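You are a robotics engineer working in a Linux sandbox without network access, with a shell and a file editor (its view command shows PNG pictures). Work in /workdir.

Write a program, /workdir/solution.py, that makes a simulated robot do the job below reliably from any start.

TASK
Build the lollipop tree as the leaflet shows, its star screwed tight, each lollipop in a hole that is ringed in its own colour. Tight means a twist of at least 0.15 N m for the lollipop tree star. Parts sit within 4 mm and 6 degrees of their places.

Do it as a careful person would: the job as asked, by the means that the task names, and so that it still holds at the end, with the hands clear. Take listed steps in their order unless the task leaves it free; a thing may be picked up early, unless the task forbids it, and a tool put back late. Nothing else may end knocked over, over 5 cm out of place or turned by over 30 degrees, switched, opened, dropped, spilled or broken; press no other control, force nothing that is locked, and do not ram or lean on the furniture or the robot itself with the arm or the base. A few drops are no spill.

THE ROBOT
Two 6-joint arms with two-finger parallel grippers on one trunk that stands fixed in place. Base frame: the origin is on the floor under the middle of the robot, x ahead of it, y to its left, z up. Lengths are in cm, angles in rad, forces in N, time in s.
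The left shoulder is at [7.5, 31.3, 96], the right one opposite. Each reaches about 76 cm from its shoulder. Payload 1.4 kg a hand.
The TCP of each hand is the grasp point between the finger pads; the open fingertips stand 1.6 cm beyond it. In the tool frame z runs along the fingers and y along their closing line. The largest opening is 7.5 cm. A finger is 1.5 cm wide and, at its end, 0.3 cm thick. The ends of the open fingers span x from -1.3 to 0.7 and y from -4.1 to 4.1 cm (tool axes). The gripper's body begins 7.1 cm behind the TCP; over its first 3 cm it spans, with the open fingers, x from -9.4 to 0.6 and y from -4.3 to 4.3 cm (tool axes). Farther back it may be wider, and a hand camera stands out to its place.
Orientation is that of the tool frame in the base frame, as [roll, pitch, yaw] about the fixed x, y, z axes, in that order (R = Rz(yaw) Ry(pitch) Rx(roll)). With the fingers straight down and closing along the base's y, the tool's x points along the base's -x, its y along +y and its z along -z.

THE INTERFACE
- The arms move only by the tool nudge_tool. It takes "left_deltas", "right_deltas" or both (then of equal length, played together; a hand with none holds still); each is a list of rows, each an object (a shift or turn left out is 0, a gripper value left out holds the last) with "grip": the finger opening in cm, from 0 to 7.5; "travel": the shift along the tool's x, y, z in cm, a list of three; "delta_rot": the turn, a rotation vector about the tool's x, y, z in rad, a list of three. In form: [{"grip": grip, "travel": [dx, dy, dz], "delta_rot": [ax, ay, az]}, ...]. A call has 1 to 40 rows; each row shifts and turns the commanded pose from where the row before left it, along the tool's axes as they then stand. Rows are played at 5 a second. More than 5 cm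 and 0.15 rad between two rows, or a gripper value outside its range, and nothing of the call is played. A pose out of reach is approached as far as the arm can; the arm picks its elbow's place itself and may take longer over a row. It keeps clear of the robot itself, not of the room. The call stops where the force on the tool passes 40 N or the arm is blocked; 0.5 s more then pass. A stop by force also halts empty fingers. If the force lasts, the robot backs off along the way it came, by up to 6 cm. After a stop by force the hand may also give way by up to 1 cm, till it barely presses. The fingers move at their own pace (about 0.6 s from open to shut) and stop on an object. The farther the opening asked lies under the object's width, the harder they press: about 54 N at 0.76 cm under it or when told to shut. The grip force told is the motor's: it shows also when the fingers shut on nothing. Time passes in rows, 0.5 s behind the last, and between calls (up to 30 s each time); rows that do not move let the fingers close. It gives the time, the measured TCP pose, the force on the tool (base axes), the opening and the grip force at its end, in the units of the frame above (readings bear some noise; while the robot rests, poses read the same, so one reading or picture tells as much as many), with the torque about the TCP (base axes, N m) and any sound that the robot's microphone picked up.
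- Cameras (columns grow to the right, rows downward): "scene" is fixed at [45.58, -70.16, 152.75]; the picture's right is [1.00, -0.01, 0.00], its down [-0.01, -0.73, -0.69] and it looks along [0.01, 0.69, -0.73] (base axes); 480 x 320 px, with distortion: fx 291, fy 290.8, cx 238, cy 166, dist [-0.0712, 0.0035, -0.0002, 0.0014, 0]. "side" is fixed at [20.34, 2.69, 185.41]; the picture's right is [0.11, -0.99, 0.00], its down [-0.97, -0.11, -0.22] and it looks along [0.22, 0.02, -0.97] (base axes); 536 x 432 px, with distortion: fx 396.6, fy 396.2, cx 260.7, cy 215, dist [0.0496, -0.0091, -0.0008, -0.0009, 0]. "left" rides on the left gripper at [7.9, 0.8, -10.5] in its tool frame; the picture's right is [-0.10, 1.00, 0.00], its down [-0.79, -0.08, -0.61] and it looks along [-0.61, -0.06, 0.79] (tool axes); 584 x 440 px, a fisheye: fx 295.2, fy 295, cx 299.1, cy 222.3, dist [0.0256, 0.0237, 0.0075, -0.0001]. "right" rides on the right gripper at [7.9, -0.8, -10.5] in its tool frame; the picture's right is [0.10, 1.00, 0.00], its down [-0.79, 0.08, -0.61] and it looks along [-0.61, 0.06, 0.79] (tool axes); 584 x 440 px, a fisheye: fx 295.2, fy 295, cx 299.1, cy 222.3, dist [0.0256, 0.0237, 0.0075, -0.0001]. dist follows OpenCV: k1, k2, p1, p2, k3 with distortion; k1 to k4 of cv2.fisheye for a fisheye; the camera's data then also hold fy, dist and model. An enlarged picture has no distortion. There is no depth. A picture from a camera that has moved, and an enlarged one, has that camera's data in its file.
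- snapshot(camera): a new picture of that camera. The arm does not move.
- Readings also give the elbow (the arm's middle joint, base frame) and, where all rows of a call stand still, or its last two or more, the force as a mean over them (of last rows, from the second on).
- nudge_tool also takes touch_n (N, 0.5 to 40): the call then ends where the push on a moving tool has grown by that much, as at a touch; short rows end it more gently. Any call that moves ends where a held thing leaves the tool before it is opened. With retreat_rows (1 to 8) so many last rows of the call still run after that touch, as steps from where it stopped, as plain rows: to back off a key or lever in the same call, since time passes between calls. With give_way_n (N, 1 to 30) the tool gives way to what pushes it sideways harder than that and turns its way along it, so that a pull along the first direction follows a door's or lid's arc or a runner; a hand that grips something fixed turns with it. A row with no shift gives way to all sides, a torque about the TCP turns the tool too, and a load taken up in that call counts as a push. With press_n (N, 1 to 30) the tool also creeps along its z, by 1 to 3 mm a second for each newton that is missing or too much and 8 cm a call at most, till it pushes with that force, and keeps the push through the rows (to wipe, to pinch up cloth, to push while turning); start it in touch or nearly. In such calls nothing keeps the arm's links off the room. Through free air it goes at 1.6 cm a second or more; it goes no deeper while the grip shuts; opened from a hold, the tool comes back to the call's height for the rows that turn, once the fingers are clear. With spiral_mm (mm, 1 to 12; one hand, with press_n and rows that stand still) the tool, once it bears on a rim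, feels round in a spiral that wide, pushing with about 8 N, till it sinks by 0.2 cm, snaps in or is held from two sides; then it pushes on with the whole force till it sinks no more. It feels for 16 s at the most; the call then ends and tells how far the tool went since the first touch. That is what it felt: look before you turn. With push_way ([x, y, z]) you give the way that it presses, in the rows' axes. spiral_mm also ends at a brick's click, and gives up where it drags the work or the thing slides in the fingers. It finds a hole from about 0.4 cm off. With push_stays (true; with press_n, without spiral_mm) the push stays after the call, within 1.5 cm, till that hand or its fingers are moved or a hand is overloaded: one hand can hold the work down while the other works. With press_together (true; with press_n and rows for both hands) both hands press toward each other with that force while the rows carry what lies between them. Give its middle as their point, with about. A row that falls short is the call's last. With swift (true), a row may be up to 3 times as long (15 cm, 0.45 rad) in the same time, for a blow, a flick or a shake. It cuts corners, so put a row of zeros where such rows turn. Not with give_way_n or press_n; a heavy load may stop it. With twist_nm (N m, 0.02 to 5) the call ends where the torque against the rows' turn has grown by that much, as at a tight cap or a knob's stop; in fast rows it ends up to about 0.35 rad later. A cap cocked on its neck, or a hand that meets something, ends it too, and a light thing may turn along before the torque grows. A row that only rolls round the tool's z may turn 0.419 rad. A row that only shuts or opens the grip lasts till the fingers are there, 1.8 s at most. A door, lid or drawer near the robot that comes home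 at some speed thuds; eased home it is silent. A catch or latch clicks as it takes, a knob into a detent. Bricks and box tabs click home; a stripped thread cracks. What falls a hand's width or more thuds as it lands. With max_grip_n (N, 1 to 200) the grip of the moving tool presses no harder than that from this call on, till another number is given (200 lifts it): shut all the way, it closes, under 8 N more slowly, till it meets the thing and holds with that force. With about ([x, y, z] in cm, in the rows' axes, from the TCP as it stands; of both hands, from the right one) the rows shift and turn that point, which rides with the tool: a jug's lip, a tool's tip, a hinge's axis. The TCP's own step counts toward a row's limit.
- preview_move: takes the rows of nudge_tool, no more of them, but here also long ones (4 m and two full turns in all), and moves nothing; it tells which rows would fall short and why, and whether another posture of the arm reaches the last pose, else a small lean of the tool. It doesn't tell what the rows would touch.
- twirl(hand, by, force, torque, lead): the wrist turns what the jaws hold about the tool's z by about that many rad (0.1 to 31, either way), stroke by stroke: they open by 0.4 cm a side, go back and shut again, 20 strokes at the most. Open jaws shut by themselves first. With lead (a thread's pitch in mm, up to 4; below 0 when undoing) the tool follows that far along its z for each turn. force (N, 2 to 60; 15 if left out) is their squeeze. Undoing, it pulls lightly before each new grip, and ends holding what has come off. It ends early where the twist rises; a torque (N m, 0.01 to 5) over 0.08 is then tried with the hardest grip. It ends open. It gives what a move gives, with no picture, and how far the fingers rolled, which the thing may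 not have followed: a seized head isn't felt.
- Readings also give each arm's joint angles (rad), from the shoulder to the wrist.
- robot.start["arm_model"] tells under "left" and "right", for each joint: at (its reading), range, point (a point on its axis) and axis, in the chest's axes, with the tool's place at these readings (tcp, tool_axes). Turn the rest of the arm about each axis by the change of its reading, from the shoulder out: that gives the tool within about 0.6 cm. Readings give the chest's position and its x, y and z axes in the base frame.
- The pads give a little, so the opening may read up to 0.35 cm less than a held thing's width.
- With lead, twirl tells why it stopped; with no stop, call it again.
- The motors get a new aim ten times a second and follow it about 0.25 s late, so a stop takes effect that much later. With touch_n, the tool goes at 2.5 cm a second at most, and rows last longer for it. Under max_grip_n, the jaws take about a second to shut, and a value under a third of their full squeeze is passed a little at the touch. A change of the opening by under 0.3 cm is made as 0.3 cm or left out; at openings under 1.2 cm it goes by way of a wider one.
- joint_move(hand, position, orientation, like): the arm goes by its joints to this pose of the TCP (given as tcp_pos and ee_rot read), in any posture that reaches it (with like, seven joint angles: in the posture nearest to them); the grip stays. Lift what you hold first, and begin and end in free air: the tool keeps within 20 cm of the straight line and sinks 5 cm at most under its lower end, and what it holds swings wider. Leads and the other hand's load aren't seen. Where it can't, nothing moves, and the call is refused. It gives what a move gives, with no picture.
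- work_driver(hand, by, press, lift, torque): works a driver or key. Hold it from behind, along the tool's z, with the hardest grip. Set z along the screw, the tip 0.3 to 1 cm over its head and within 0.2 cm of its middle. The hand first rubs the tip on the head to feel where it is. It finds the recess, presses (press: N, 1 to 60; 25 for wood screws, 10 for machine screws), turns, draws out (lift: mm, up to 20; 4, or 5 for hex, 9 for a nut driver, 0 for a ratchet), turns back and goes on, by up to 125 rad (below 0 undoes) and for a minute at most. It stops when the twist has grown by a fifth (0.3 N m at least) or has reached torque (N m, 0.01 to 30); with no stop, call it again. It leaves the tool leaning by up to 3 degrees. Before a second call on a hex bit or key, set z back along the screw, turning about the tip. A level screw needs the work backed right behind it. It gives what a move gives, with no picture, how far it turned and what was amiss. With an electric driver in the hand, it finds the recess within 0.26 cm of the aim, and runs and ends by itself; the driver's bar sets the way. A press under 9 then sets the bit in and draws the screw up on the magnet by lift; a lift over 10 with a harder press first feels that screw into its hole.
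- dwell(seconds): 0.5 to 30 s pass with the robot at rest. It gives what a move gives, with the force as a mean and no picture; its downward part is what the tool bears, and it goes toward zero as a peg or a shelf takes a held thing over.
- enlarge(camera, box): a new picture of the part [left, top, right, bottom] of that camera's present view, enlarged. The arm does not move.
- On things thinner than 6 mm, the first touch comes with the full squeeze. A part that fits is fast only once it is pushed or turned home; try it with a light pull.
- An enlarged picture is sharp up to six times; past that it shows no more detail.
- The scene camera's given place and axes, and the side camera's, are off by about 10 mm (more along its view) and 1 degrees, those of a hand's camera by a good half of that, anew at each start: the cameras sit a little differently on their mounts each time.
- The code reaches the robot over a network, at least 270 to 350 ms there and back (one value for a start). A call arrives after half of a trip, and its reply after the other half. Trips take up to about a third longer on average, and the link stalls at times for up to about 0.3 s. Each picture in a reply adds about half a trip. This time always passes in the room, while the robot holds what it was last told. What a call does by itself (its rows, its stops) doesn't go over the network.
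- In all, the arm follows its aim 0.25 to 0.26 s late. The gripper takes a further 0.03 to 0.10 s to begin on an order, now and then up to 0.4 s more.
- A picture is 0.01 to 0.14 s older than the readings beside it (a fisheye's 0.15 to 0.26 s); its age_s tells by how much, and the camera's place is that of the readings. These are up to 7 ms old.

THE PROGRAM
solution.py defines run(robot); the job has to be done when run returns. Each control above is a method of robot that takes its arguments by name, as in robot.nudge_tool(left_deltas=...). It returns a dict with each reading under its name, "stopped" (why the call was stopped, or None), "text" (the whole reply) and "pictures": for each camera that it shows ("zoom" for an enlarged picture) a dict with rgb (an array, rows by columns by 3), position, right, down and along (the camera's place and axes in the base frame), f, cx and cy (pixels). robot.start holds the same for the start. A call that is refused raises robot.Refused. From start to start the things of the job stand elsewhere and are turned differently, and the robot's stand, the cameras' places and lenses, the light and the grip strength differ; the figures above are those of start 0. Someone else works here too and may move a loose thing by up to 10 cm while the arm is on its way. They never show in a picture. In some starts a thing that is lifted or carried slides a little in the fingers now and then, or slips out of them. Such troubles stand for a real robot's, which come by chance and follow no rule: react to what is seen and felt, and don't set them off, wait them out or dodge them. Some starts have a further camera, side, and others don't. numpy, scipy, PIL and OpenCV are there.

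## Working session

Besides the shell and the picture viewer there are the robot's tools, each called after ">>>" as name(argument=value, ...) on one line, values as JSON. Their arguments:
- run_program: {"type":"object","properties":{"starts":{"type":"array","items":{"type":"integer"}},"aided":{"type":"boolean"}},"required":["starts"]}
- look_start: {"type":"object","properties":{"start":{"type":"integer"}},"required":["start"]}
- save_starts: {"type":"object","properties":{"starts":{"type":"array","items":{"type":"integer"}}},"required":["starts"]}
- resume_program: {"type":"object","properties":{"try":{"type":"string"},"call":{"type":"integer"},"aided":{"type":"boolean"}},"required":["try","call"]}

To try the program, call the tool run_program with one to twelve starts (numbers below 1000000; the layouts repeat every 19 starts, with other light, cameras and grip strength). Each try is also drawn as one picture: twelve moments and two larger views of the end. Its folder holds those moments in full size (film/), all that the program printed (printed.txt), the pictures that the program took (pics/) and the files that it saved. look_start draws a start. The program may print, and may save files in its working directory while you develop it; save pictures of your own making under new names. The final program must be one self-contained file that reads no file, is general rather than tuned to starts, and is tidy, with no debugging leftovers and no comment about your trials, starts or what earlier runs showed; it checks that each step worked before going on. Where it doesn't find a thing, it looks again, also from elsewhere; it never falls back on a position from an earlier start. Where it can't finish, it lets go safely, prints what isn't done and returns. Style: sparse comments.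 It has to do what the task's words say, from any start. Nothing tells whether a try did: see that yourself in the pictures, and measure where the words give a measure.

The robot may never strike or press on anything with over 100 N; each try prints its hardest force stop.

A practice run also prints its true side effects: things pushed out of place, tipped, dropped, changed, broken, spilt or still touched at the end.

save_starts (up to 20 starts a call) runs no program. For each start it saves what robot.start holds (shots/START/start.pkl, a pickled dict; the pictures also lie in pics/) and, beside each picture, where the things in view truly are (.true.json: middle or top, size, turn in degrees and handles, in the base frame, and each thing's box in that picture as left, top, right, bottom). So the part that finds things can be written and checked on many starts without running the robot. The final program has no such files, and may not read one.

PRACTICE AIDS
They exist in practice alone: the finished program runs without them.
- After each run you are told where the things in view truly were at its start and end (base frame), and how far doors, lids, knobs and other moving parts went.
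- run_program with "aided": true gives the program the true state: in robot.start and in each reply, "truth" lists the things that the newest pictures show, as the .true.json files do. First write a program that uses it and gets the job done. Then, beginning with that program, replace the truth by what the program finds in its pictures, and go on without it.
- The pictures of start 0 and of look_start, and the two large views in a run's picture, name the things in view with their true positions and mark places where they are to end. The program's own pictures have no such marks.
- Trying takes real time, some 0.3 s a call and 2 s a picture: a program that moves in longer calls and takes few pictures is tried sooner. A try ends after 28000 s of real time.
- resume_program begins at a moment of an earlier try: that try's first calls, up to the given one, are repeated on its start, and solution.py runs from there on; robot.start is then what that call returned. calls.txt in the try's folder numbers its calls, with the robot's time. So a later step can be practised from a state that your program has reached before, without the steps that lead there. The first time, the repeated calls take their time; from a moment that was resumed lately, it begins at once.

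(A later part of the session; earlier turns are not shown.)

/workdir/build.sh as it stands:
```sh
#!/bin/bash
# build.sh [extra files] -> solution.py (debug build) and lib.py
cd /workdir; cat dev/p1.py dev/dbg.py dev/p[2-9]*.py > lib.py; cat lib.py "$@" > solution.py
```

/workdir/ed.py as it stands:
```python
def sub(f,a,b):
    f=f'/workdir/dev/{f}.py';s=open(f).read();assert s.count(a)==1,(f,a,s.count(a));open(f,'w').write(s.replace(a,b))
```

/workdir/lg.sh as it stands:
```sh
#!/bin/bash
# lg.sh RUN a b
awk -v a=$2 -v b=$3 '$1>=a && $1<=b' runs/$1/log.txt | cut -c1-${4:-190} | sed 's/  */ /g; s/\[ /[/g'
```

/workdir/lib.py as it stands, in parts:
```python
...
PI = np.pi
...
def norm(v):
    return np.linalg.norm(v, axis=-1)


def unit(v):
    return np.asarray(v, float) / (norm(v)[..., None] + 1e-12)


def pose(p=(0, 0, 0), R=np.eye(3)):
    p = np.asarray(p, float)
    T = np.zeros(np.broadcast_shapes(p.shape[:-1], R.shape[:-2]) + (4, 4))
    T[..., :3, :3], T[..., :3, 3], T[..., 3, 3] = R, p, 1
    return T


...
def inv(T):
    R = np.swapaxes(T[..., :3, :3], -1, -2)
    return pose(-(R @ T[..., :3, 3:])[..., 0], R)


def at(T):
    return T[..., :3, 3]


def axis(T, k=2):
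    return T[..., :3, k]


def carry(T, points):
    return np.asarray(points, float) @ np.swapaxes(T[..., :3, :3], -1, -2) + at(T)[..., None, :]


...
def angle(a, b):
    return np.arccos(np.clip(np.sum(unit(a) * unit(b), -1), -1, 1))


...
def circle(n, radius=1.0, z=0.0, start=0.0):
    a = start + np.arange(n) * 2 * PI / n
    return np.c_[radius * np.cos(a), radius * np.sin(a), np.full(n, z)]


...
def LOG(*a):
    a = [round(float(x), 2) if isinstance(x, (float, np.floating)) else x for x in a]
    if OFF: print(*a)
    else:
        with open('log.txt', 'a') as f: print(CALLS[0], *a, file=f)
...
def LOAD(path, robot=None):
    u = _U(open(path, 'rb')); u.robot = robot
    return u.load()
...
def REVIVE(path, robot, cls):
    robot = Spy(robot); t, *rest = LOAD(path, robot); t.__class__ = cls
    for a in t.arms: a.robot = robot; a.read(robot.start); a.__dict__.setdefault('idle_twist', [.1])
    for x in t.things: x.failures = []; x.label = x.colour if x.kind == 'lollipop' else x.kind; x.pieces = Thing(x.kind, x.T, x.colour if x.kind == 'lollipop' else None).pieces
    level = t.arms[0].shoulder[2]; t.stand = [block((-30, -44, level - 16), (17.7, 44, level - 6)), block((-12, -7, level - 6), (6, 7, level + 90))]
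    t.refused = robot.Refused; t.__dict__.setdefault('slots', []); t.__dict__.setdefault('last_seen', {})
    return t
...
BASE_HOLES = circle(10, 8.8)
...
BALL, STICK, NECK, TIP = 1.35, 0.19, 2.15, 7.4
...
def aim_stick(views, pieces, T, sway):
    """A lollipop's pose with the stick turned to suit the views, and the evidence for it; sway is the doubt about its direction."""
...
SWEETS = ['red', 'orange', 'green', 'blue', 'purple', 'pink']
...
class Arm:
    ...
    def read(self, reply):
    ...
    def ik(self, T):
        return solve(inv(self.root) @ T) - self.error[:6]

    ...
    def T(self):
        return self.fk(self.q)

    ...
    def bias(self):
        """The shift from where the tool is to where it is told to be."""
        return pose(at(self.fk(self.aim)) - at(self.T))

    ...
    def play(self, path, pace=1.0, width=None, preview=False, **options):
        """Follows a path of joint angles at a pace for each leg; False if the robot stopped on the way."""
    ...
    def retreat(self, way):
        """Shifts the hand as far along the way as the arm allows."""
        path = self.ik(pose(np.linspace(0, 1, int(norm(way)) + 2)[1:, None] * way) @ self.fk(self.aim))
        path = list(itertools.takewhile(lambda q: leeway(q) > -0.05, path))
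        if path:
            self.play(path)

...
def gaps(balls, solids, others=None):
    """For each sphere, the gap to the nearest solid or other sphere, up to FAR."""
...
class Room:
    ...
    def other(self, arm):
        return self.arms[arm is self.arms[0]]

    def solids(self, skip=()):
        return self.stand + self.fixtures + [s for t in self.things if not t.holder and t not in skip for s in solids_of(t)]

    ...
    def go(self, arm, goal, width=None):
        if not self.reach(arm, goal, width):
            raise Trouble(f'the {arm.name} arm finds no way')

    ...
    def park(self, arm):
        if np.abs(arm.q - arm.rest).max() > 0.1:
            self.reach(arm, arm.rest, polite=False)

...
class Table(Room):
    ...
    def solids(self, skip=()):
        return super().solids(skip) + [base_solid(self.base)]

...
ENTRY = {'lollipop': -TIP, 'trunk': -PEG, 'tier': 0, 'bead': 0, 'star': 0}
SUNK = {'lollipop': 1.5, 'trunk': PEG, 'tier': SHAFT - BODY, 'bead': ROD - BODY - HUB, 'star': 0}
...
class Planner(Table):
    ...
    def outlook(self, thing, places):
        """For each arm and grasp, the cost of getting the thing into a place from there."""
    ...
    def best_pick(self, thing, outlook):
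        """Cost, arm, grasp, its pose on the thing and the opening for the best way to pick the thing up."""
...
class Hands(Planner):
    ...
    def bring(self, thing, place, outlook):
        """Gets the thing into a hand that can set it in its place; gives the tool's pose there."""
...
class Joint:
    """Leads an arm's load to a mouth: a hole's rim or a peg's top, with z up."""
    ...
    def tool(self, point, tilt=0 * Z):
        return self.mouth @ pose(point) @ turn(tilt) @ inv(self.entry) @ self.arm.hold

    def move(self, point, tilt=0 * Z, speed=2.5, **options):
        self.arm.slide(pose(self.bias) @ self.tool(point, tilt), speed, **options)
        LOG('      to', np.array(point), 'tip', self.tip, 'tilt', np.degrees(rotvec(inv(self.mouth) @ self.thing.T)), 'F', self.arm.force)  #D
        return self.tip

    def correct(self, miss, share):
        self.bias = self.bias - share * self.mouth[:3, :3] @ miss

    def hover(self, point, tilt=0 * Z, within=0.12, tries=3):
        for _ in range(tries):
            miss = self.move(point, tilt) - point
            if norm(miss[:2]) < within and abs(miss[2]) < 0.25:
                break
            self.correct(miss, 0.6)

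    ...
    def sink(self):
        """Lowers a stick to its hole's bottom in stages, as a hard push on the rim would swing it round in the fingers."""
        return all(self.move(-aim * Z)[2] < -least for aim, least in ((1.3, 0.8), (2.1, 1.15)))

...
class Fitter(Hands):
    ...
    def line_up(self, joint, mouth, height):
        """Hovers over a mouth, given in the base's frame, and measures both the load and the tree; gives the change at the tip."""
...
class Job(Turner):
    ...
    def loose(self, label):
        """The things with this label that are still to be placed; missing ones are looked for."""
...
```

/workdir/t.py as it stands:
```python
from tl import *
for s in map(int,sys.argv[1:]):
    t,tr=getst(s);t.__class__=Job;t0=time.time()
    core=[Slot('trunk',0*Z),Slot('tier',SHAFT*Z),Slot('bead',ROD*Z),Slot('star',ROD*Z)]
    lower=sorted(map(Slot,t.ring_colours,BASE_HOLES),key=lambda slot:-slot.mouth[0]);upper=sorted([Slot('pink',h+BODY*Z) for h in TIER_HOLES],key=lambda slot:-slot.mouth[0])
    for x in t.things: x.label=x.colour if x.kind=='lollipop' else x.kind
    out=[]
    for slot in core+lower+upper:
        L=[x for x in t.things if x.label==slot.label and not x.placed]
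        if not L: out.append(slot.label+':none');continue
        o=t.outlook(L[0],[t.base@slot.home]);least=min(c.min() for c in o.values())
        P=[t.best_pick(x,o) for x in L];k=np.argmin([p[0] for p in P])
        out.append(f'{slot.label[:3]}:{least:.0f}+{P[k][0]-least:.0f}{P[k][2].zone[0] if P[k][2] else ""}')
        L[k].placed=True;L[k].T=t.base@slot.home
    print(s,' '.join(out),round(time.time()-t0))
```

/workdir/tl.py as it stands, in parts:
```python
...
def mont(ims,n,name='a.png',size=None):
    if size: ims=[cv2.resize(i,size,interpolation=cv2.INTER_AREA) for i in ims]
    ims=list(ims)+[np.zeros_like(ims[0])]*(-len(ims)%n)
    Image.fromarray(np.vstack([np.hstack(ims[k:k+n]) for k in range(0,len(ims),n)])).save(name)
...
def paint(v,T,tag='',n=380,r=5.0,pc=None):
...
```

```bash
cd /workdir && grep -E "TROUBLE|FILLED|OPEN|^[0-9]+ pick|RESULT" runs/033_start5/log.txt | sed 's/  */ /g; s/\[ /[/g' | cut -c1-110 | head -30; ./lg.sh 033_start5 185 262 150 | head -90
```

```text
115 pick trunk 7.27 left body [56.74 40.14 76.36] axis in tool [-0.87 0. 0.5 ] 4.6 160.4
160 FILLED trunk [0. 0. 0.] 264.2
160 pick tier 1.05 left hub [30.09 44.29 75.79] axis in tool [-0.34 0. -0.94] 4.9 264.2
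187 FILLED tier [0. 0. 10.75] 317.0
187 pick red lollipop 2.48 left ball [48.64 45.54 83.13] axis in tool [-0.13 -0.64 -0.75] 4.22 317.0
237 RESULT A calls 31 held [-0.22 0.01 5.82] off [0.28 0.46 -0.13] y [-0.75 0.17 -0.64] ([52.4, 7.3, 80.0], 5,
241 TROUBLE Lost('the red lollipop got lost')
253 pick red lollipop 18.69 left ball [51.67 8.54 84.11] axis in tool [-0.33 -0.26 -0.91] 4.22 415.4
256 TROUBLE Lost('the red lollipop got lost')
270 pick red lollipop 11.47 left ball [51.79 8.71 83.92] axis in tool [-0.3 -0.5 -0.81] 4.22 444.7
304 RESULT B calls 13 held [0.17 0.25 5.92] off [0.41 0.04 0.07] y [0.42 0.69 -0.59] ([52.4, 7.0, 80.0], 2, 15
364 TROUBLE Trouble('the red lollipop does not go in')
386 RESULT C calls 14 held [-0.34 0.05 5.84] off [-0.23 0.08 -0.5 ] y [0.4 0.68 -0.62] ([51.9, 7.3, 80.0], 8, 
444 RESULT D calls 41 held [0.36 0.3 5.59] off [0.13 0.41 -0.36] y [0.38 0.65 -0.66] ([52.3, 7.4, 80.0], 6, 16
448 TROUBLE Lost('the red lollipop got lost')
460 pick red lollipop 18.38 left ball [50.99 10.26 83.74] axis in tool [0.17 0. -0.98] 4.22 712.8
466 pick red lollipop 18.74 left ball [51.14 10.1 83.91] axis in tool [0.87 0. -0.5 ] 4.22 726.6
544 RESULT B calls 18 held [-0.41 0.15 5.76] off [0.74 0.11 -0.01] y [-0.97 -0.01 -0.24] ([52.5, 7.4, 80.0], 6
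553 TROUBLE Trouble('the red lollipop has turned in the hand')
558 TROUBLE Shifted('the tree is not where it was')
579 OPEN red [8.8 0. 0. ] 914.7
579 pick purple lollipop 13.1 right stick [56.4 -29.3 77.16] axis in tool [-0.87 0. 0.5 ] 1.18 914.7
599 TROUBLE Trouble('the left arm finds no way')
603 TROUBLE Trouble('the left arm finds no way')
640 TROUBLE Trouble('the purple lollipop was not passed on')
657 TROUBLE Trouble('the purple lollipop was not passed on')
677 TROUBLE Trouble('the purple lollipop was not passed on')
685 TROUBLE Trouble('the purple lollipop has turned in the hand')
690 OPEN purple [7.12 5.17 0. ] 1119.2
690 pick orange lollipop 6.99 left ball [42.23 33.15 83.23] axis in tool [-0.33 0.26 -0.91] 4.22 1119.2
187 spot tier [0. 0.04 0.16] [-0.35 -0.1 0.22] q 0.96
187 left [-0. 0.05 0.16] [-0. 0.01 1. ] ([43.5, 7.0, 86.5], 0, 0.0) 317.0
187 FILLED tier [0. 0. 10.75] 317.0
187 pick red lollipop 2.48 left ball [48.64 45.54 83.13] axis in tool [-0.13 -0.64 -0.75] 4.22 317.0
190 spot red lollipop [-0.01 0.23 0.09] [0. -0. -0.] q 0.84
192 spot red lollipop [0.04 -0.02 -0.02] [0. -0. 0.] q 0.72
197 take left ball off [0.01 -0.05 -0. ] [-0. -0.05 0.02]
198 width 2.51 2.62 52.3
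200 hold red lollipop [-0.08 0.08 0.95] [-0.15 -0.66 -0.74] moved [0.13 0.08 0.04] 1.79 q 0.45
200 setting 0.29 0.64 least 1.0
203 to [0.07 0.06 0.9 ] tip [0.14 0.13 0.77] tilt [0.11 -0.14 0.08] F [12.5 -0.2 0.3]
204 hold red lollipop [-0.05 0.1 0.96] [-0.1 -0.63 -0.77] moved [0.04 0.02 0.01] 4.05 q 0.47
204 tree [0.39 0.07 0.13] [-0.18 -0.06 0.11] q 0.62
205 to [0.13 0.1 0.9 ] tip [0.06 0.15 0.77] tilt [0.21 -0.34 0.23] F [-14.5 2.2 0.6]
206 hold red lollipop [-0.05 0.1 0.95] [-0.09 -0.63 -0.77] moved [-0.01 -0. -0. ] 0.63 q 0.57
206 tree [0.41 0.04 0.15] [-0.19 -0.06 0.08] q 0.62
207 to [0. 0. 0.35] tip [0.08 -0.03 0.22] tilt [0.29 -0.43 -0.12] F [2.4 -0.5 0.7]
208 to [0. 0. -0.75] tip [0.15 0.11 -0.09] tilt [0.59 -0.49 -0.07] F [11.3 -0.3 3. ]
209 to [0. 0. 0.35] tip [0.06 -0.09 0.12] tilt [0.04 -0.07 0.04] F [-5.9 2.5 -1. ]
210 to [0. 0. -0.75] tip [0.14 0.13 -0.16] tilt [0.48 -0.24 0.26] F [3.5 -0.2 2.9]
211 to [0.14 0.11 0.9 ] tip [0.23 0.06 0.67] tilt [0.07 -0.16 0.11] F [-0.6 0.7 -0.8]
212 hold red lollipop [-0.03 0.11 0.93] [-0.1 -0.63 -0.77] moved [0.03 0.01 -0.03] 0.69 q 0.54
212 tree [0.45 0.03 0.18] [-0.18 -0.06 0.09] q 0.63
213 to [0. 0. 0.35] tip [0.13 -0.12 0.04] tilt [-0.37 0.1 0.01] F [4.9 -0.5 -0.1]
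214 to [0. 0. 0.35] tip [0.11 -0.19 0.17] tilt [-0.55 0.15 0. ] F [-2.5 0.5 0.3]
215 to [0. 0. 0.35] tip [0.13 -0.05 0.42] tilt [-0.27 0.12 -0.1 ] F [-13. 1. -0.2]
216 to [0. 0. -0.75] tip [0.04 0.08 -0.09] tilt [0.03 -0.39 0.11] F [11.2 -0.4 2.1]
217 to [0. 0. 0.35] tip [0.06 0.14 0.51] tilt [-0.07 -0.37 0.11] F [-7.4 1. 0.2]
218 to [0. 0. 0.35] tip [0.01 -0.04 0.23] tilt [-0.36 -0.27 0.11] F [3.3 -1.2 0.2]
219 to [0. 0. -0.75] tip [0.08 0.06 -0.14] tilt [-0.11 -0.48 0.08] F [4.9 -0.4 3.8]
220 to [0.13 0.1 0.9 ] tip [0.07 -0.02 0.75] tilt [-0.37 -0.42 0.08] F [-1.2 0.7 -1.1]
221 hold red lollipop [-0.03 0.11 0.94] [-0.09 -0.63 -0.77] moved [-0. -0. 0.01] 0.25 q 0.56
221 tree [0.42 0.04 0.16] [-0.18 -0.06 0.05] q 0.63
222 to [-0.12 0.16 0.35] tip [-0.07 -0.05 0.21] tilt [-0.24 -0.37 -0.09] F [-10.8 1.6 -0.2]
223 to [-0.12 0.16 0.35] tip [-0.03 0.09 0.53] tilt [0. -0.44 -0.03] F [-3.6 1. -1. ]
224 to [-0.12 0.16 0.35] tip [-0.01 0.19 0.47] tilt [0.15 -0.46 -0.11] F [-3.5 0.6 0.2]
225 to [-0.12 0.16 -0.75] tip [0.07 0.22 -0.05] tilt [0.33 -0.73 -0.19] F [-5.6 0.7 1.9]
226 to [-0.12 0.16 0.35] tip [0. 0.37 0.68] tilt [0.49 -0.78 -0.2 ] F [-4.4 0.7 -1.1]
227 to [-0.12 0.16 0.35] tip [-0.08 0.04 0.08] tilt [-0.16 -0.62 -0.17] F [2.2 -0.7 0.4]
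228 to [-0.12 0.16 0.35] tip [-0.07 0.08 0.21] tilt [-0.07 -0.64 -0.17] F [-4. 0.7 -1. ]
229 to [-0.12 0.16 -0.75] tip [-0.08 0.08 -0.58] tilt [-0.16 -0.62 -0.17] F [6.3 -0.8 0.8]
230 to [-0. -0. -1.3] tip [-0.11 -0.05 -1.51] tilt [-0.17 -0.61 -0.17] F [7. -1. -0.1]
231 to [-0. -0. -2.1] tip [-0.1 -0.03 -1.64] tilt [-0.17 -0.63 -0.17] F [3.4 0.6 2.2]
232 to [-0.1 -0.03 -1.79] tip [-0.14 0. -1.58] tilt [-0.07 -0.66 -0.13] F [-0.7 0.5 -1.3]
235 spot red lollipop [0.28 0.46 -0.13] [-0. -0. -0.] q 0.86
235 left [0.28 0.46 -0.13] [-0. 0. 1.] ([52.4, 7.3, 80.0], 5, -176.0) 387.2
237 spot red lollipop [-0.03 -0.04 0.03] [-0. -0. -0.] q 0.82
237 RESULT A calls 31 held [-0.22 0.01 5.82] off [0.28 0.46 -0.13] y [-0.75 0.17 -0.64] ([52.4, 7.3, 80.0], 5, -176.0) ([52.4, 7.3, 80.0], 5, -17
239 width 0.0 2.62 39.4
241 TROUBLE Lost('the red lollipop got lost')
253 found red lollipop [51.67 8.54 84.11] [-0.21 -0.44 0.87]
253 found red lollipop [63.66 32. 76.7 ] [0.54 0.84 -0.03]
253 pick red lollipop 18.69 left ball [51.67 8.54 84.11] axis in tool [-0.33 -0.26 -0.91] 4.22 415.4
256 spot red lollipop [0. 0. 0.] [0. -0. 0.] q 0.0
256 TROUBLE Lost('the red lollipop got lost')
```

```bash
cd /workdir && cat > t7.py <<'E'
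from tl import *
import re
R=[]
for run in sys.argv[1:]:
    cur=None;prev=None
    for line in open(f'runs/{run}/log.txt'):
        n=int(line.split()[0]) if line.split()[0].isdigit() else -1
        V=[np.array(x.split(),float) for x in re.findall(r'\[([-0-9. e+]+)\]',line)]
        if '  tree [' in line:
            v,sh=LOAD(f'runs/{run}/dbg/{n:04d}_tree.pkl');tree=sh[0][1];T=sh[1][1]
            cur=None
            if sh[1][0][0][0] in SWEETS:
                tip=at(inv(tree)@T@pose(-TIP*Z));eye=at(inv(tree)@v.T)-tip;a=unit(eye*[1,1,0])
                cur=dict(run=run,n=n,B=np.array([a,np.cross(Z,a),Z]),ang=np.degrees(angle(eye,Z)),ax=axis(inv(v.tool)@T),arm=v.arm.name)
        elif '  to [' in line and cur:
            if abs(V[0][2]+.75)<.01: R.append(dict(cur,m=n,hover=cur['B']@prev,tip=cur['B']@V[1],F=V[3][2],ok=V[1][2]<-.38,home=None))
            if abs(V[0][2]+2.1)<.01 and V[1][2]<-1.15: R[-1]['home']=cur['B']@V[1]
            prev=V[1]
pickle.dump(R,open('land.pkl','wb'))
ok=np.array([r['ok'] for r in R]);print(len(R),ok.sum(),sum(r['home'] is not None for r in R))
im=np.full((500,1500,3),255,np.uint8)
for k,key in enumerate(['hover','tip','home']):
    c=np.array([250+500*k,250]);cv2.circle(im,tuple(c.tolist()),int(.215*400),(0,0,0),1);cv2.line(im,(int(c[0])-200,250),(int(c[0])+200,250),(0,0,0));cv2.line(im,(int(c[0]),50),(int(c[0]),450),(0,0,0))
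    for r in sorted(R,key=lambda r:r['ok']):
        if r[key] is not None: cv2.circle(im,tuple((c+r[key][:2]*400).astype(int).tolist()),3,(0,160,0) if r['home'] is not None else (0,0,255) if r['ok'] else (255,0,0),-1)
Image.fromarray(im).save('a.png')
for run in sys.argv[1:]:
  for arm in 'left','right':
    L=[r for r in R if r['run']==run and r['arm']==arm]
    if L: print(run,arm,len(L),'ok',sum(r['ok'] for r in L),'home',np.mean([r['home'] for r in L if r['home'] is not None] or [np.zeros(3)],0),'contact z',np.percentile([r['tip'][2] for r in L if not r['ok']],[10,50,90]))
E
python t7.py 033_start0 033_start15 033_start2 033_start5
```

```text
754 56 50
033_start0 left 110 ok 17 home [-0.02 -0.05 -1.63] contact z [-0.17 -0.06  0.17]
033_start0 right 104 ok 6 home [ 0.02  0.12 -1.75] contact z [-0.17 -0.01  0.05]
033_start15 left 148 ok 8 home [ 0.02  0.01 -1.64] contact z [-0.16 -0.03  0.07]
033_start15 right 72 ok 0 home [0. 0. 0.] contact z [-0.06  0.09  0.13]
033_start2 left 77 ok 7 home [-0.04 -0.06 -1.69] contact z [-0.2  -0.01  0.05]
033_start2 right 113 ok 5 home [ 0.06 -0.01 -1.59] contact z [-0.11 -0.01  0.11]
033_start5 left 75 ok 10 home [-0.03  0.03 -1.62] contact z [-0.23 -0.09  0.01]
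033_start5 right 55 ok 3 home [-0.01  0.03 -1.64] contact z [-0.23 -0.13 -0.05]
```

View /workdir/a.png

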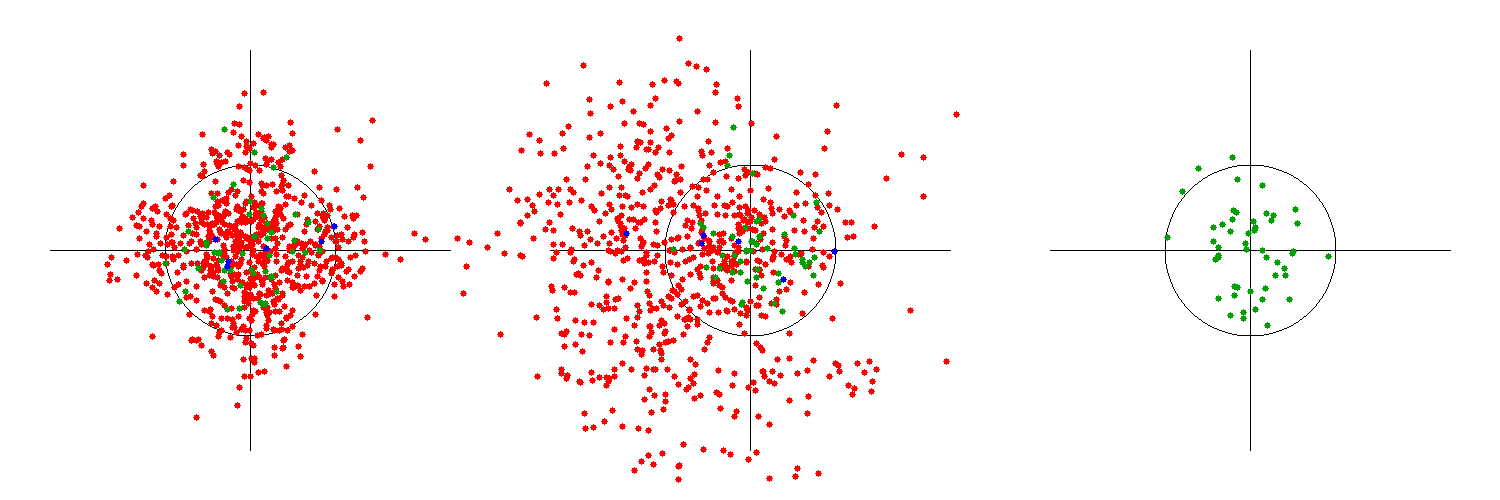

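```bash
cd /workdir
cat > dev/e1.py <<'E'
class Lab(Job):
    def hold_over(self,slot):
        place=self.base@slot.home;loose=self.loose(slot.label);outlook=self.outlook(loose[0],[place])
        thing=min(loose,key=lambda t:self.best_pick(t,outlook)[0]);T=self.bring(thing,place,outlook);arm=thing.holder
        self.park(self.other(arm));self.go(arm,arm.ik(pose(3*Z)@T));return arm,Joint(arm,self.base@pose(slot.mouth))
    def method(self,j,m,off):
        arm=j.arm;y=unit(axis(inv(j.mouth)@arm.T,1)*[1,1,0]);x=np.cross(y,Z)
        tilt=.12*np.cross(Z,y)*(m=='T')
        j.hover(off+.3*Z,tilt,tries=2)
        if m=='S':
            way=arm.T[:3,:3].T@-axis(j.mouth)
            r=arm.robot.nudge_tool(**{arm.name+'_deltas':[{}]*3},press_n=3,spiral_mm=5,push_way=way.tolist());arm.read(r);arm.aim=arm.motors
            LOG('   spiral',r['text'][:330].replace('\n',' '),j.tip);return 1 if j.tip[2]<-.3 else 0
        b=j.bias.copy()
        for k in range(3):
            depth=.55
            if k==0:
                tip=j.move(off-depth*Z,tilt,1.5)
                if tip[2]<-.3: return .5
            j.correct((j.tip-off)*[1,1,0],.7)
            if m in 'RT':
                P=[off+x*(.25-.5*t)*(-1)**k+y*.45*np.sin(t*2*PI*4) for t in np.linspace(0,1,33)]
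            else:
                P=[off+(x*np.cos(a)+y*np.sin(a))*(.5-.3*a/(8*PI)) for a in np.linspace(0,8*PI,33)]
            P+=[off]
            arm.play(list(arm.ik(np.array([pose(j.bias)@j.tool(p-depth*Z,tilt) for p in P]))))
            LOG('      scan',m,j.tip,arm.force)
            if j.tip[2]<-.3: j.bias=b;return k+1
        j.bias=b;return 0
def run(robot):
    t=REVIVE('/workdir/runs/033_start5/at187.pkl',robot,Lab)
    lower=sorted(map(Slot,t.ring_colours,BASE_HOLES),key=lambda slot:-slot.mouth[0])
    slot=lower[2];arm,j=t.hold_over(slot)
    for n in range(20):
        m='RTCS'[n%4]
        if t.line_up(j,slot.mouth,.9)>.35: t.line_up(j,slot.mouth,.9)
        c=arm.robot.clock;off=0*Z if n<8 else .15*circle(1,start=t.random.uniform(0,7))[0]
        r=t.method(j,m,off)
        home=r and j.sink()
        LOG('RESULT',m,r,home,norm(off),j.tip,arm.robot.clock-c)
        arm.retreat((1.2-j.tip[2])*Z);j.bias=at(arm.bias)
E
./build.sh dev/e1.py
```

```text
(no output)
```

>>> resume_program(try="033_start5", call=187, aided=true)

```text
start 5: the program crashed; ended at 344 s after 17 calls; force stops 0; side effects: wk lolly is still touched; picture: runs/034_start5/film.png
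truly, at the start (base frame, cm): lollipop tree trunk middle [65.4, 37.8, 75.5], turned -87.0 degrees; lollipop tree upper tier middle [32.7, 43.0, 76.4], turned 37.0 degrees; lollipop tree bead middle [33.0, -11.0, 76.2], turned -90.0 degrees; red ball lollipop middle [51.4, 43.4, 79.3], turned -90.0 degrees; orange ball lollipop middle [47.0, -32.6, 76.2], turned -90.0 degrees; green ball lollipop middle [31.0, -31.3, 76.2], turned -1.0 degrees; blue ball lollipop middle [37.1, 30.9, 76.2], turned 76.0 degrees; purple ball lollipop middle [52.2, -31.6, 76.2], turned 85.0 degrees; red ball lollipop middle [63.8, 26.7, 75.3], turned 144.0 degrees; orange ball lollipop middle [44.4, 31.4, 79.3], turned -90.0 degrees; green ball lollipop middle [39.6, -31.6, 76.2], turned 136.0 degrees; blue ball lollipop middle [45.8, 43.5, 76.2], turned -140.0 degrees; purple ball lollipop middle [57.5, 25.7, 75.3], turned 98.0 degrees; pink ball lollipop middle [44.6, -11.5, 79.3], turned -90.0 degrees; pink ball lollipop middle [47.8, 48.9, 75.3], turned 169.0 degrees; pink ball lollipop middle [51.4, -11.4, 79.3], turned -90.0 degrees
truly, at the end (base frame, cm): lollipop tree trunk middle [43.5, 7.0, 83.6], turned -90.0 degrees; lollipop tree upper tier middle [43.5, 7.0, 86.5], turned 0.0 degrees; lollipop tree bead middle [33.0, -11.0, 76.2], turned -90.0 degrees; red ball lollipop middle [51.4, 43.4, 79.3], turned -90.0 degrees; orange ball lollipop middle [47.0, -32.6, 76.2], turned -90.0 degrees; green ball lollipop middle [31.0, -31.3, 76.2], turned -1.0 degrees; blue ball lollipop middle [37.1, 30.9, 76.2], turned 76.0 degrees; purple ball lollipop middle [52.2, -31.6, 76.2], turned 85.0 degrees; red ball lollipop middle [63.8, 26.7, 75.3], turned 145.0 degrees; orange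 ball lollipop middle [50.6, 1.8, 82.3], turned -77.0 degrees; green ball lollipop middle [39.6, -31.6, 76.2], turned 136.0 degrees; blue ball lollipop middle [45.8, 43.5, 76.2], turned -140.0 degrees; purple ball lollipop middle [57.5, 25.7, 75.3], turned 98.0 degrees; pink ball lollipop middle [44.6, -11.5, 79.3], turned -90.0 degrees; pink ball lollipop middle [47.8, 48.9, 75.3], turned 169.0 degrees; pink ball lollipop middle [51.4, -11.4, 79.3], turned -90.0 degrees
Traceback (most recent call last):
  File "solution.py", line 2347, in run
    if t.line_up(j,slot.mouth,.9)>.35: t.line_up(j,slot.mouth,.9)
       ~~~~~~~~~^^^^^^^^^^^^^^^^^
  File "solution.py", line 2016, in line_up
    raise Trouble(f'the {joint.thing.name} has turned in the hand')
<run_path>.Trouble: the orange lollipop has turned in the hand
```

```bash
cd /workdir; R=$(ls runs | tail -1); echo $R; grep -E "RESULT|spiral|scan|hold|TROUBLE" runs/$R/log.txt | sed 's/  */ /g; s/\[ /[/g; s/hold orange lollipop.*moved/moved/' | cut -c1-330
```

```text
034_start5
12 moved [-0.06 0.04 0.16] 4.83 q 0.5
17 moved [-0.01 -0.05 0.07] 25.87 q 0.4
```

```bash
cd /workdir; cat runs/034_start5/log.txt | tail -7 | cut -c1-200; ls runs/034_start5/dbg; cat > t5.py <<'E'
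from tl import *
ims=[]
for f in sys.argv[1:]:
    for g in sorted(glob.glob(f'runs/{f}*.pkl')):
        v,sh=LOAD(g);ims.append(paint(v,sh[-1][1],g[-14:],420))
mont(ims,min(len(ims),4))
E
python t5.py 034_start5/dbg/0012 034_start5/dbg/0017; ls runs/034_start5/pics | tail -5
```

```text
10    width 2.55 2.62 51.5
12    hold orange lollipop [-0.38  0.04  1.08] [-0.34  0.18 -0.92] moved [-0.06  0.04  0.16] 4.83 q 0.5
12 setting 3.95 0.28 least 0.78
15       to [ 0.13 -0.11  0.9 ] tip [ 0.16 -0.16  1.03] tilt [-0.33  0.1  -0.02] F [ 0.3 -0.3  0.3]
16       evidence 2.05
17       evidence 2.34
17    hold orange lollipop [-0.39 -0.01  1.16] [ 0.04  0.4  -0.91] moved [-0.01 -0.05  0.07] 25.87 q 0.4
0003_spot.jpg
0003_spot.pkl
0005_spot.jpg
0005_spot.pkl
0012_hold.jpg
0012_hold.pkl
0017_hold.jpg
0017_hold.pkl
233_zoom.png
237_zoom.json
237_zoom.png
238_zoom.json
238_zoom.png
```

View /workdir/a.png

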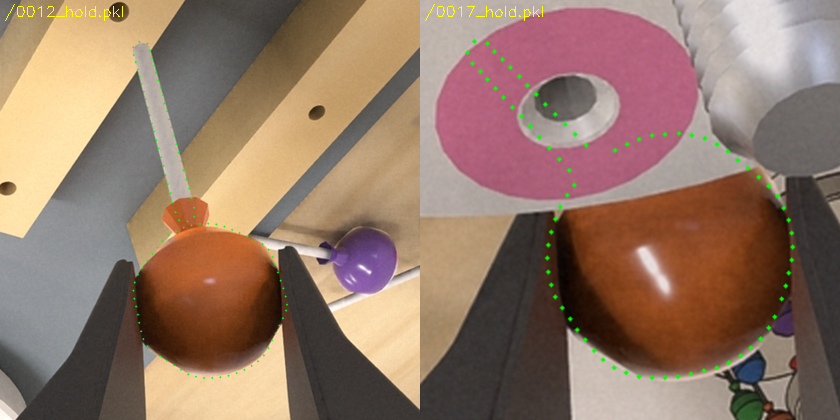

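```bash
cd /workdir && python - <<'E'
from ed import sub
sub('p6','''        entry = carry(T @ inv(np.asarray(holds)), [(ENTRY[thing.kind] + SUNK[thing.kind] + 0.9) * Z])[alive]
        line = entry + (at(T[alive] @ arm.eye)[:, None] + Z - entry) * np.linspace(0.15, 0.9, 12)[:, None]
        cost[alive] += 3 * np.clip(1 - gaps(np.pad(line, ((0, 0), (0, 0), (0, 1))), self.solids([thing])).min(-1) / 0.7, 0, 1)
''','''        slim, hover = thing.kind == 'lollipop', (SUNK[thing.kind] + 0.9) * Z
        shown = carry((T @ inv(np.asarray(holds)))[alive], hover + (ENTRY[thing.kind] + np.array([[0], [3]][:1 + slim])) * Z)[:, :, None]
        lines = shown + (at(T[alive] @ arm.eye)[:, None, None] + hover - shown) * np.linspace(0.1, 0.85, 18)[:, None]
        free = gaps(np.pad(lines, [(0, 0)] * 3 + [(0, 1)]), self.solids([thing])).min((1, 2))
        cost[alive] += (3 + 7 * slim) * np.clip(1 - free / 0.7, 0, 1) ** 2
''')
sub('p2b','''        T, evidence = aim_stick(views, thing.pieces, T, sway)
''','''        aimed, evidence = aim_stick(views, thing.pieces, T, sway)
        T = aimed if evidence > 3 or evidence > 1.5 and angle(axis(aimed), axis(T)) < 0.1 else T
''')
E
./build.sh dev/e1.py; export OMP_NUM_THREADS=1; python t.py 2 4 13
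```

```text
2 tru:0+1s tie:2+2h bea:2+2s sta:1+6h red:18+6s pur:2+1b ora:1+10b blu:1+1b gre:1+1b gre:1+2b blu:1+7s ora:1+29s pur:1+10s red:1+7s pin:1+6b pin:1+1b pin:1+1b pin:1+5s 25
4 tru:0+1s tie:1+1h bea:1+2s sta:1+9h red:8+14s pur:1+9s ora:1+2b blu:1+1b gre:1+1b gre:1+9s blu:1+13b ora:1+9s pur:1+7s red:1+13b pin:1+2b pin:1+1b pin:1+1b pin:1+6s 11
13 tru:0+1s tie:1+1h bea:1+2s sta:1+1p red:4+9s pur:1+7s ora:1+1b blu:1+1b gre:1+8b gre:1+27s blu:1+7s ora:1+7s pur:1+8s red:1+6b pin:1+2b pin:1+1b pin:0+4b pin:1+7s 11
```

>>> resume_program(try="033_start5", call=187, aided=true)

```text
start 5: the program crashed; ended at 429 s after 64 calls; force stops 0; side effects: wk lolly is still touched; picture: runs/035_start5/film.png
truly, at the start (base frame, cm): lollipop tree trunk middle [65.4, 37.8, 75.5], turned -87.0 degrees; lollipop tree upper tier middle [32.7, 43.0, 76.4], turned 37.0 degrees; lollipop tree bead middle [33.0, -11.0, 76.2], turned -90.0 degrees; red ball lollipop middle [51.4, 43.4, 79.3], turned -90.0 degrees; orange ball lollipop middle [47.0, -32.6, 76.2], turned -90.0 degrees; green ball lollipop middle [31.0, -31.3, 76.2], turned -1.0 degrees; blue ball lollipop middle [37.1, 30.9, 76.2], turned 76.0 degrees; purple ball lollipop middle [52.2, -31.6, 76.2], turned 85.0 degrees; red ball lollipop middle [63.8, 26.7, 75.3], turned 144.0 degrees; orange ball lollipop middle [44.4, 31.4, 79.3], turned -90.0 degrees; green ball lollipop middle [39.6, -31.6, 76.2], turned 136.0 degrees; blue ball lollipop middle [45.8, 43.5, 76.2], turned -140.0 degrees; purple ball lollipop middle [57.5, 25.7, 75.3], turned 98.0 degrees; pink ball lollipop middle [44.6, -11.5, 79.3], turned -90.0 degrees; pink ball lollipop middle [47.8, 48.9, 75.3], turned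 169.0 degrees; pink ball lollipop middle [51.4, -11.4, 79.3], turned -90.0 degrees
truly, at the end (base frame, cm): lollipop tree trunk middle [36.7, 4.4, 83.6], turned -81.0 degrees; lollipop tree upper tier middle [36.7, 4.4, 86.5], turned 9.0 degrees; lollipop tree bead middle [29.2, -15.0, 76.2], turned -81.0 degrees; red ball lollipop middle [39.1, 41.5, 79.3], turned -58.0 degrees; orange ball lollipop middle [46.4, -34.1, 76.2], turned -81.0 degrees; green ball lollipop middle [30.4, -35.4, 76.2], turned 8.0 degrees; blue ball lollipop middle [26.4, 27.0, 75.8], turned 85.0 degrees; purple ball lollipop middle [51.4, -32.3, 76.2], turned 95.0 degrees; red ball lollipop middle [63.8, 26.7, 75.3], turned 145.0 degrees; orange ball lollipop middle [50.7, 1.9, 82.5], turned -156.0 degrees; green ball lollipop middle [38.9, -34.3, 76.2], turned 145.0 degrees; blue ball lollipop middle [33.2, 40.8, 76.2], turned -131.0 degrees; purple ball lollipop middle [57.5, 25.7, 75.3], turned 98.0 degrees; pink ball lollipop middle [40.5, -13.8, 79.3], turned -81.0 degrees; pink ball lollipop middle [47.5, 48.9, 75.3], turned 165.0 degrees; pink ball lollipop middle [47.4, -12.5, 79.3], turned -81.0 degrees
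Traceback (most recent call last):
  File "solution.py", line 2350, in run
    if t.line_up(j,slot.mouth,.9)>.35: t.line_up(j,slot.mouth,.9)
       ~~~~~~~~~^^^^^^^^^^^^^^^^^
  File "solution.py", line 2024, in line_up
    raise Shifted('the tree is not where it was')
<run_path>.Shifted: the tree is not where it was
```

```bash
cd /workdir; R=$(ls runs | tail -1); echo $R; grep -E "RESULT|spiral|scan|hold|TROUBLE" runs/$R/log.txt | sed 's/  */ /g; s/\[ /[/g; s/hold orange lollipop.*moved/moved/' | cut -c1-330
```

```text
035_start5
15 moved [0.02 0.05 0.11] 11.59 q 0.57
22 moved [0.04 -0.01 0.03] 18.03 q 0.65
36 moved [-0.1 0.01 0.13] 2.66 q 0.4
42 moved [0.01 -0. 0.02] 1.99 q 0.4
58 moved [0.04 0.02 -0.14] 1.02 q 0.57
64 moved [-0.04 -0.03 0.07] 0.59 q 0.78
```

```bash
cd /workdir; ./lg.sh 035_start5 0 70 170; ls runs/035_start5/film
```

```text
0 pick orange lollipop 11.3 right ball [42.23 33.15 83.23] axis in tool [-0.75 0.5 -0.43] 4.22 0
5 spot orange lollipop [-0.15 0.25 0.2 ] [0. 0. -0.] q 0.78
7 spot orange lollipop [0.01 -0.04 0. ] [0. 0. -0.] q 0.53
12 take right ball off [0.03 0. -0.12] [-0.18 -0.35 0.01]
13 width 2.51 2.62 52.0
15 hold orange lollipop [-0.22 0.05 1.08] [-0.62 0.51 -0.59] moved [0.02 0.05 0.11] 11.59 q 0.57
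15 setting 0.54 1000.0 least 0.72
15 hand over orange lollipop to left stick axis in tool [0.97 0. -0.26] [32.02 29.26 91.11] 349.0
17 go right 2 [31.26 28.58 85.09] off 6.1
19 go right 2 [32.05 29.7 96.44] off 5.35
22 hold orange lollipop [-0.18 0.04 1.11] [-0.36 0.57 -0.74] moved [0.04 -0.01 0.03] 18.03 q 0.65
25 spot orange lollipop [0.11 0.52 -0.44] [0.18 0.41 0.09] q 0.62
27 spot orange lollipop [-0.02 0.1 0.07] [-0.1 -0.08 -0.01] q 0.64
31 take left stick off [0.04 -0.02 0.03] [-0.33 0.19 -0.32]
32 width 0.25 0.38 52.4
35 evidence 2.4
36 evidence 1.93
36 hold orange lollipop [4.59 0.01 -0.65] [0.98 -0.02 -0.22] moved [-0.1 0.01 0.13] 2.66 q 0.4
38 setting 1000.02 1000.0 least 0.72
38 hand over orange lollipop to right ball axis in tool [-0.15 0.5 -0.85] [35.28 24.67 90.46] 388.8
41 evidence 2.14
42 evidence 2.01
42 hold orange lollipop [4.6 0.01 -0.63] [0.97 0.01 -0.23] moved [0.01 -0. 0.02] 1.99 q 0.4
45 spot orange lollipop [-0.1 -0.08 0.23] [-2.25 0.68 -1.07] q 0.83
47 spot orange lollipop [-0.06 -0.09 0.04] [-0.05 0.42 -0. ] q 0.85
54 take right ball off [-0.06 -0.08 -0.13] [-0.11 -0.41 -0.01]
55 width 2.51 2.62 52.1
58 hold orange lollipop [-0.1 0.02 0.89] [-0.17 0.5 -0.85] moved [0.04 0.02 -0.14] 1.02 q 0.57
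60 setting 0.3 0.36 least 0.72
63 to [0.05 0.17 0.9 ] tip [-0.01 0.18 1.06] tilt [0.31 0.08 -0.07] F [-5.4 -2.4 -0.2]
64 hold orange lollipop [-0.14 -0.01 0.96] [-0.17 0.5 -0.85] moved [-0.04 -0.03 0.07] 0.59 q 0.78
64 tree [0.08 -0.05 0.01] [-0. 0. 0.05] q 0.01
00_317s.png
01_337s.png
02_337s.png
03_356s.png
04_356s.png
05_375s.png
06_375s.png
07_396s.png
08_396s.png
09_417s.png
10_417s.png
11_429s.png
```

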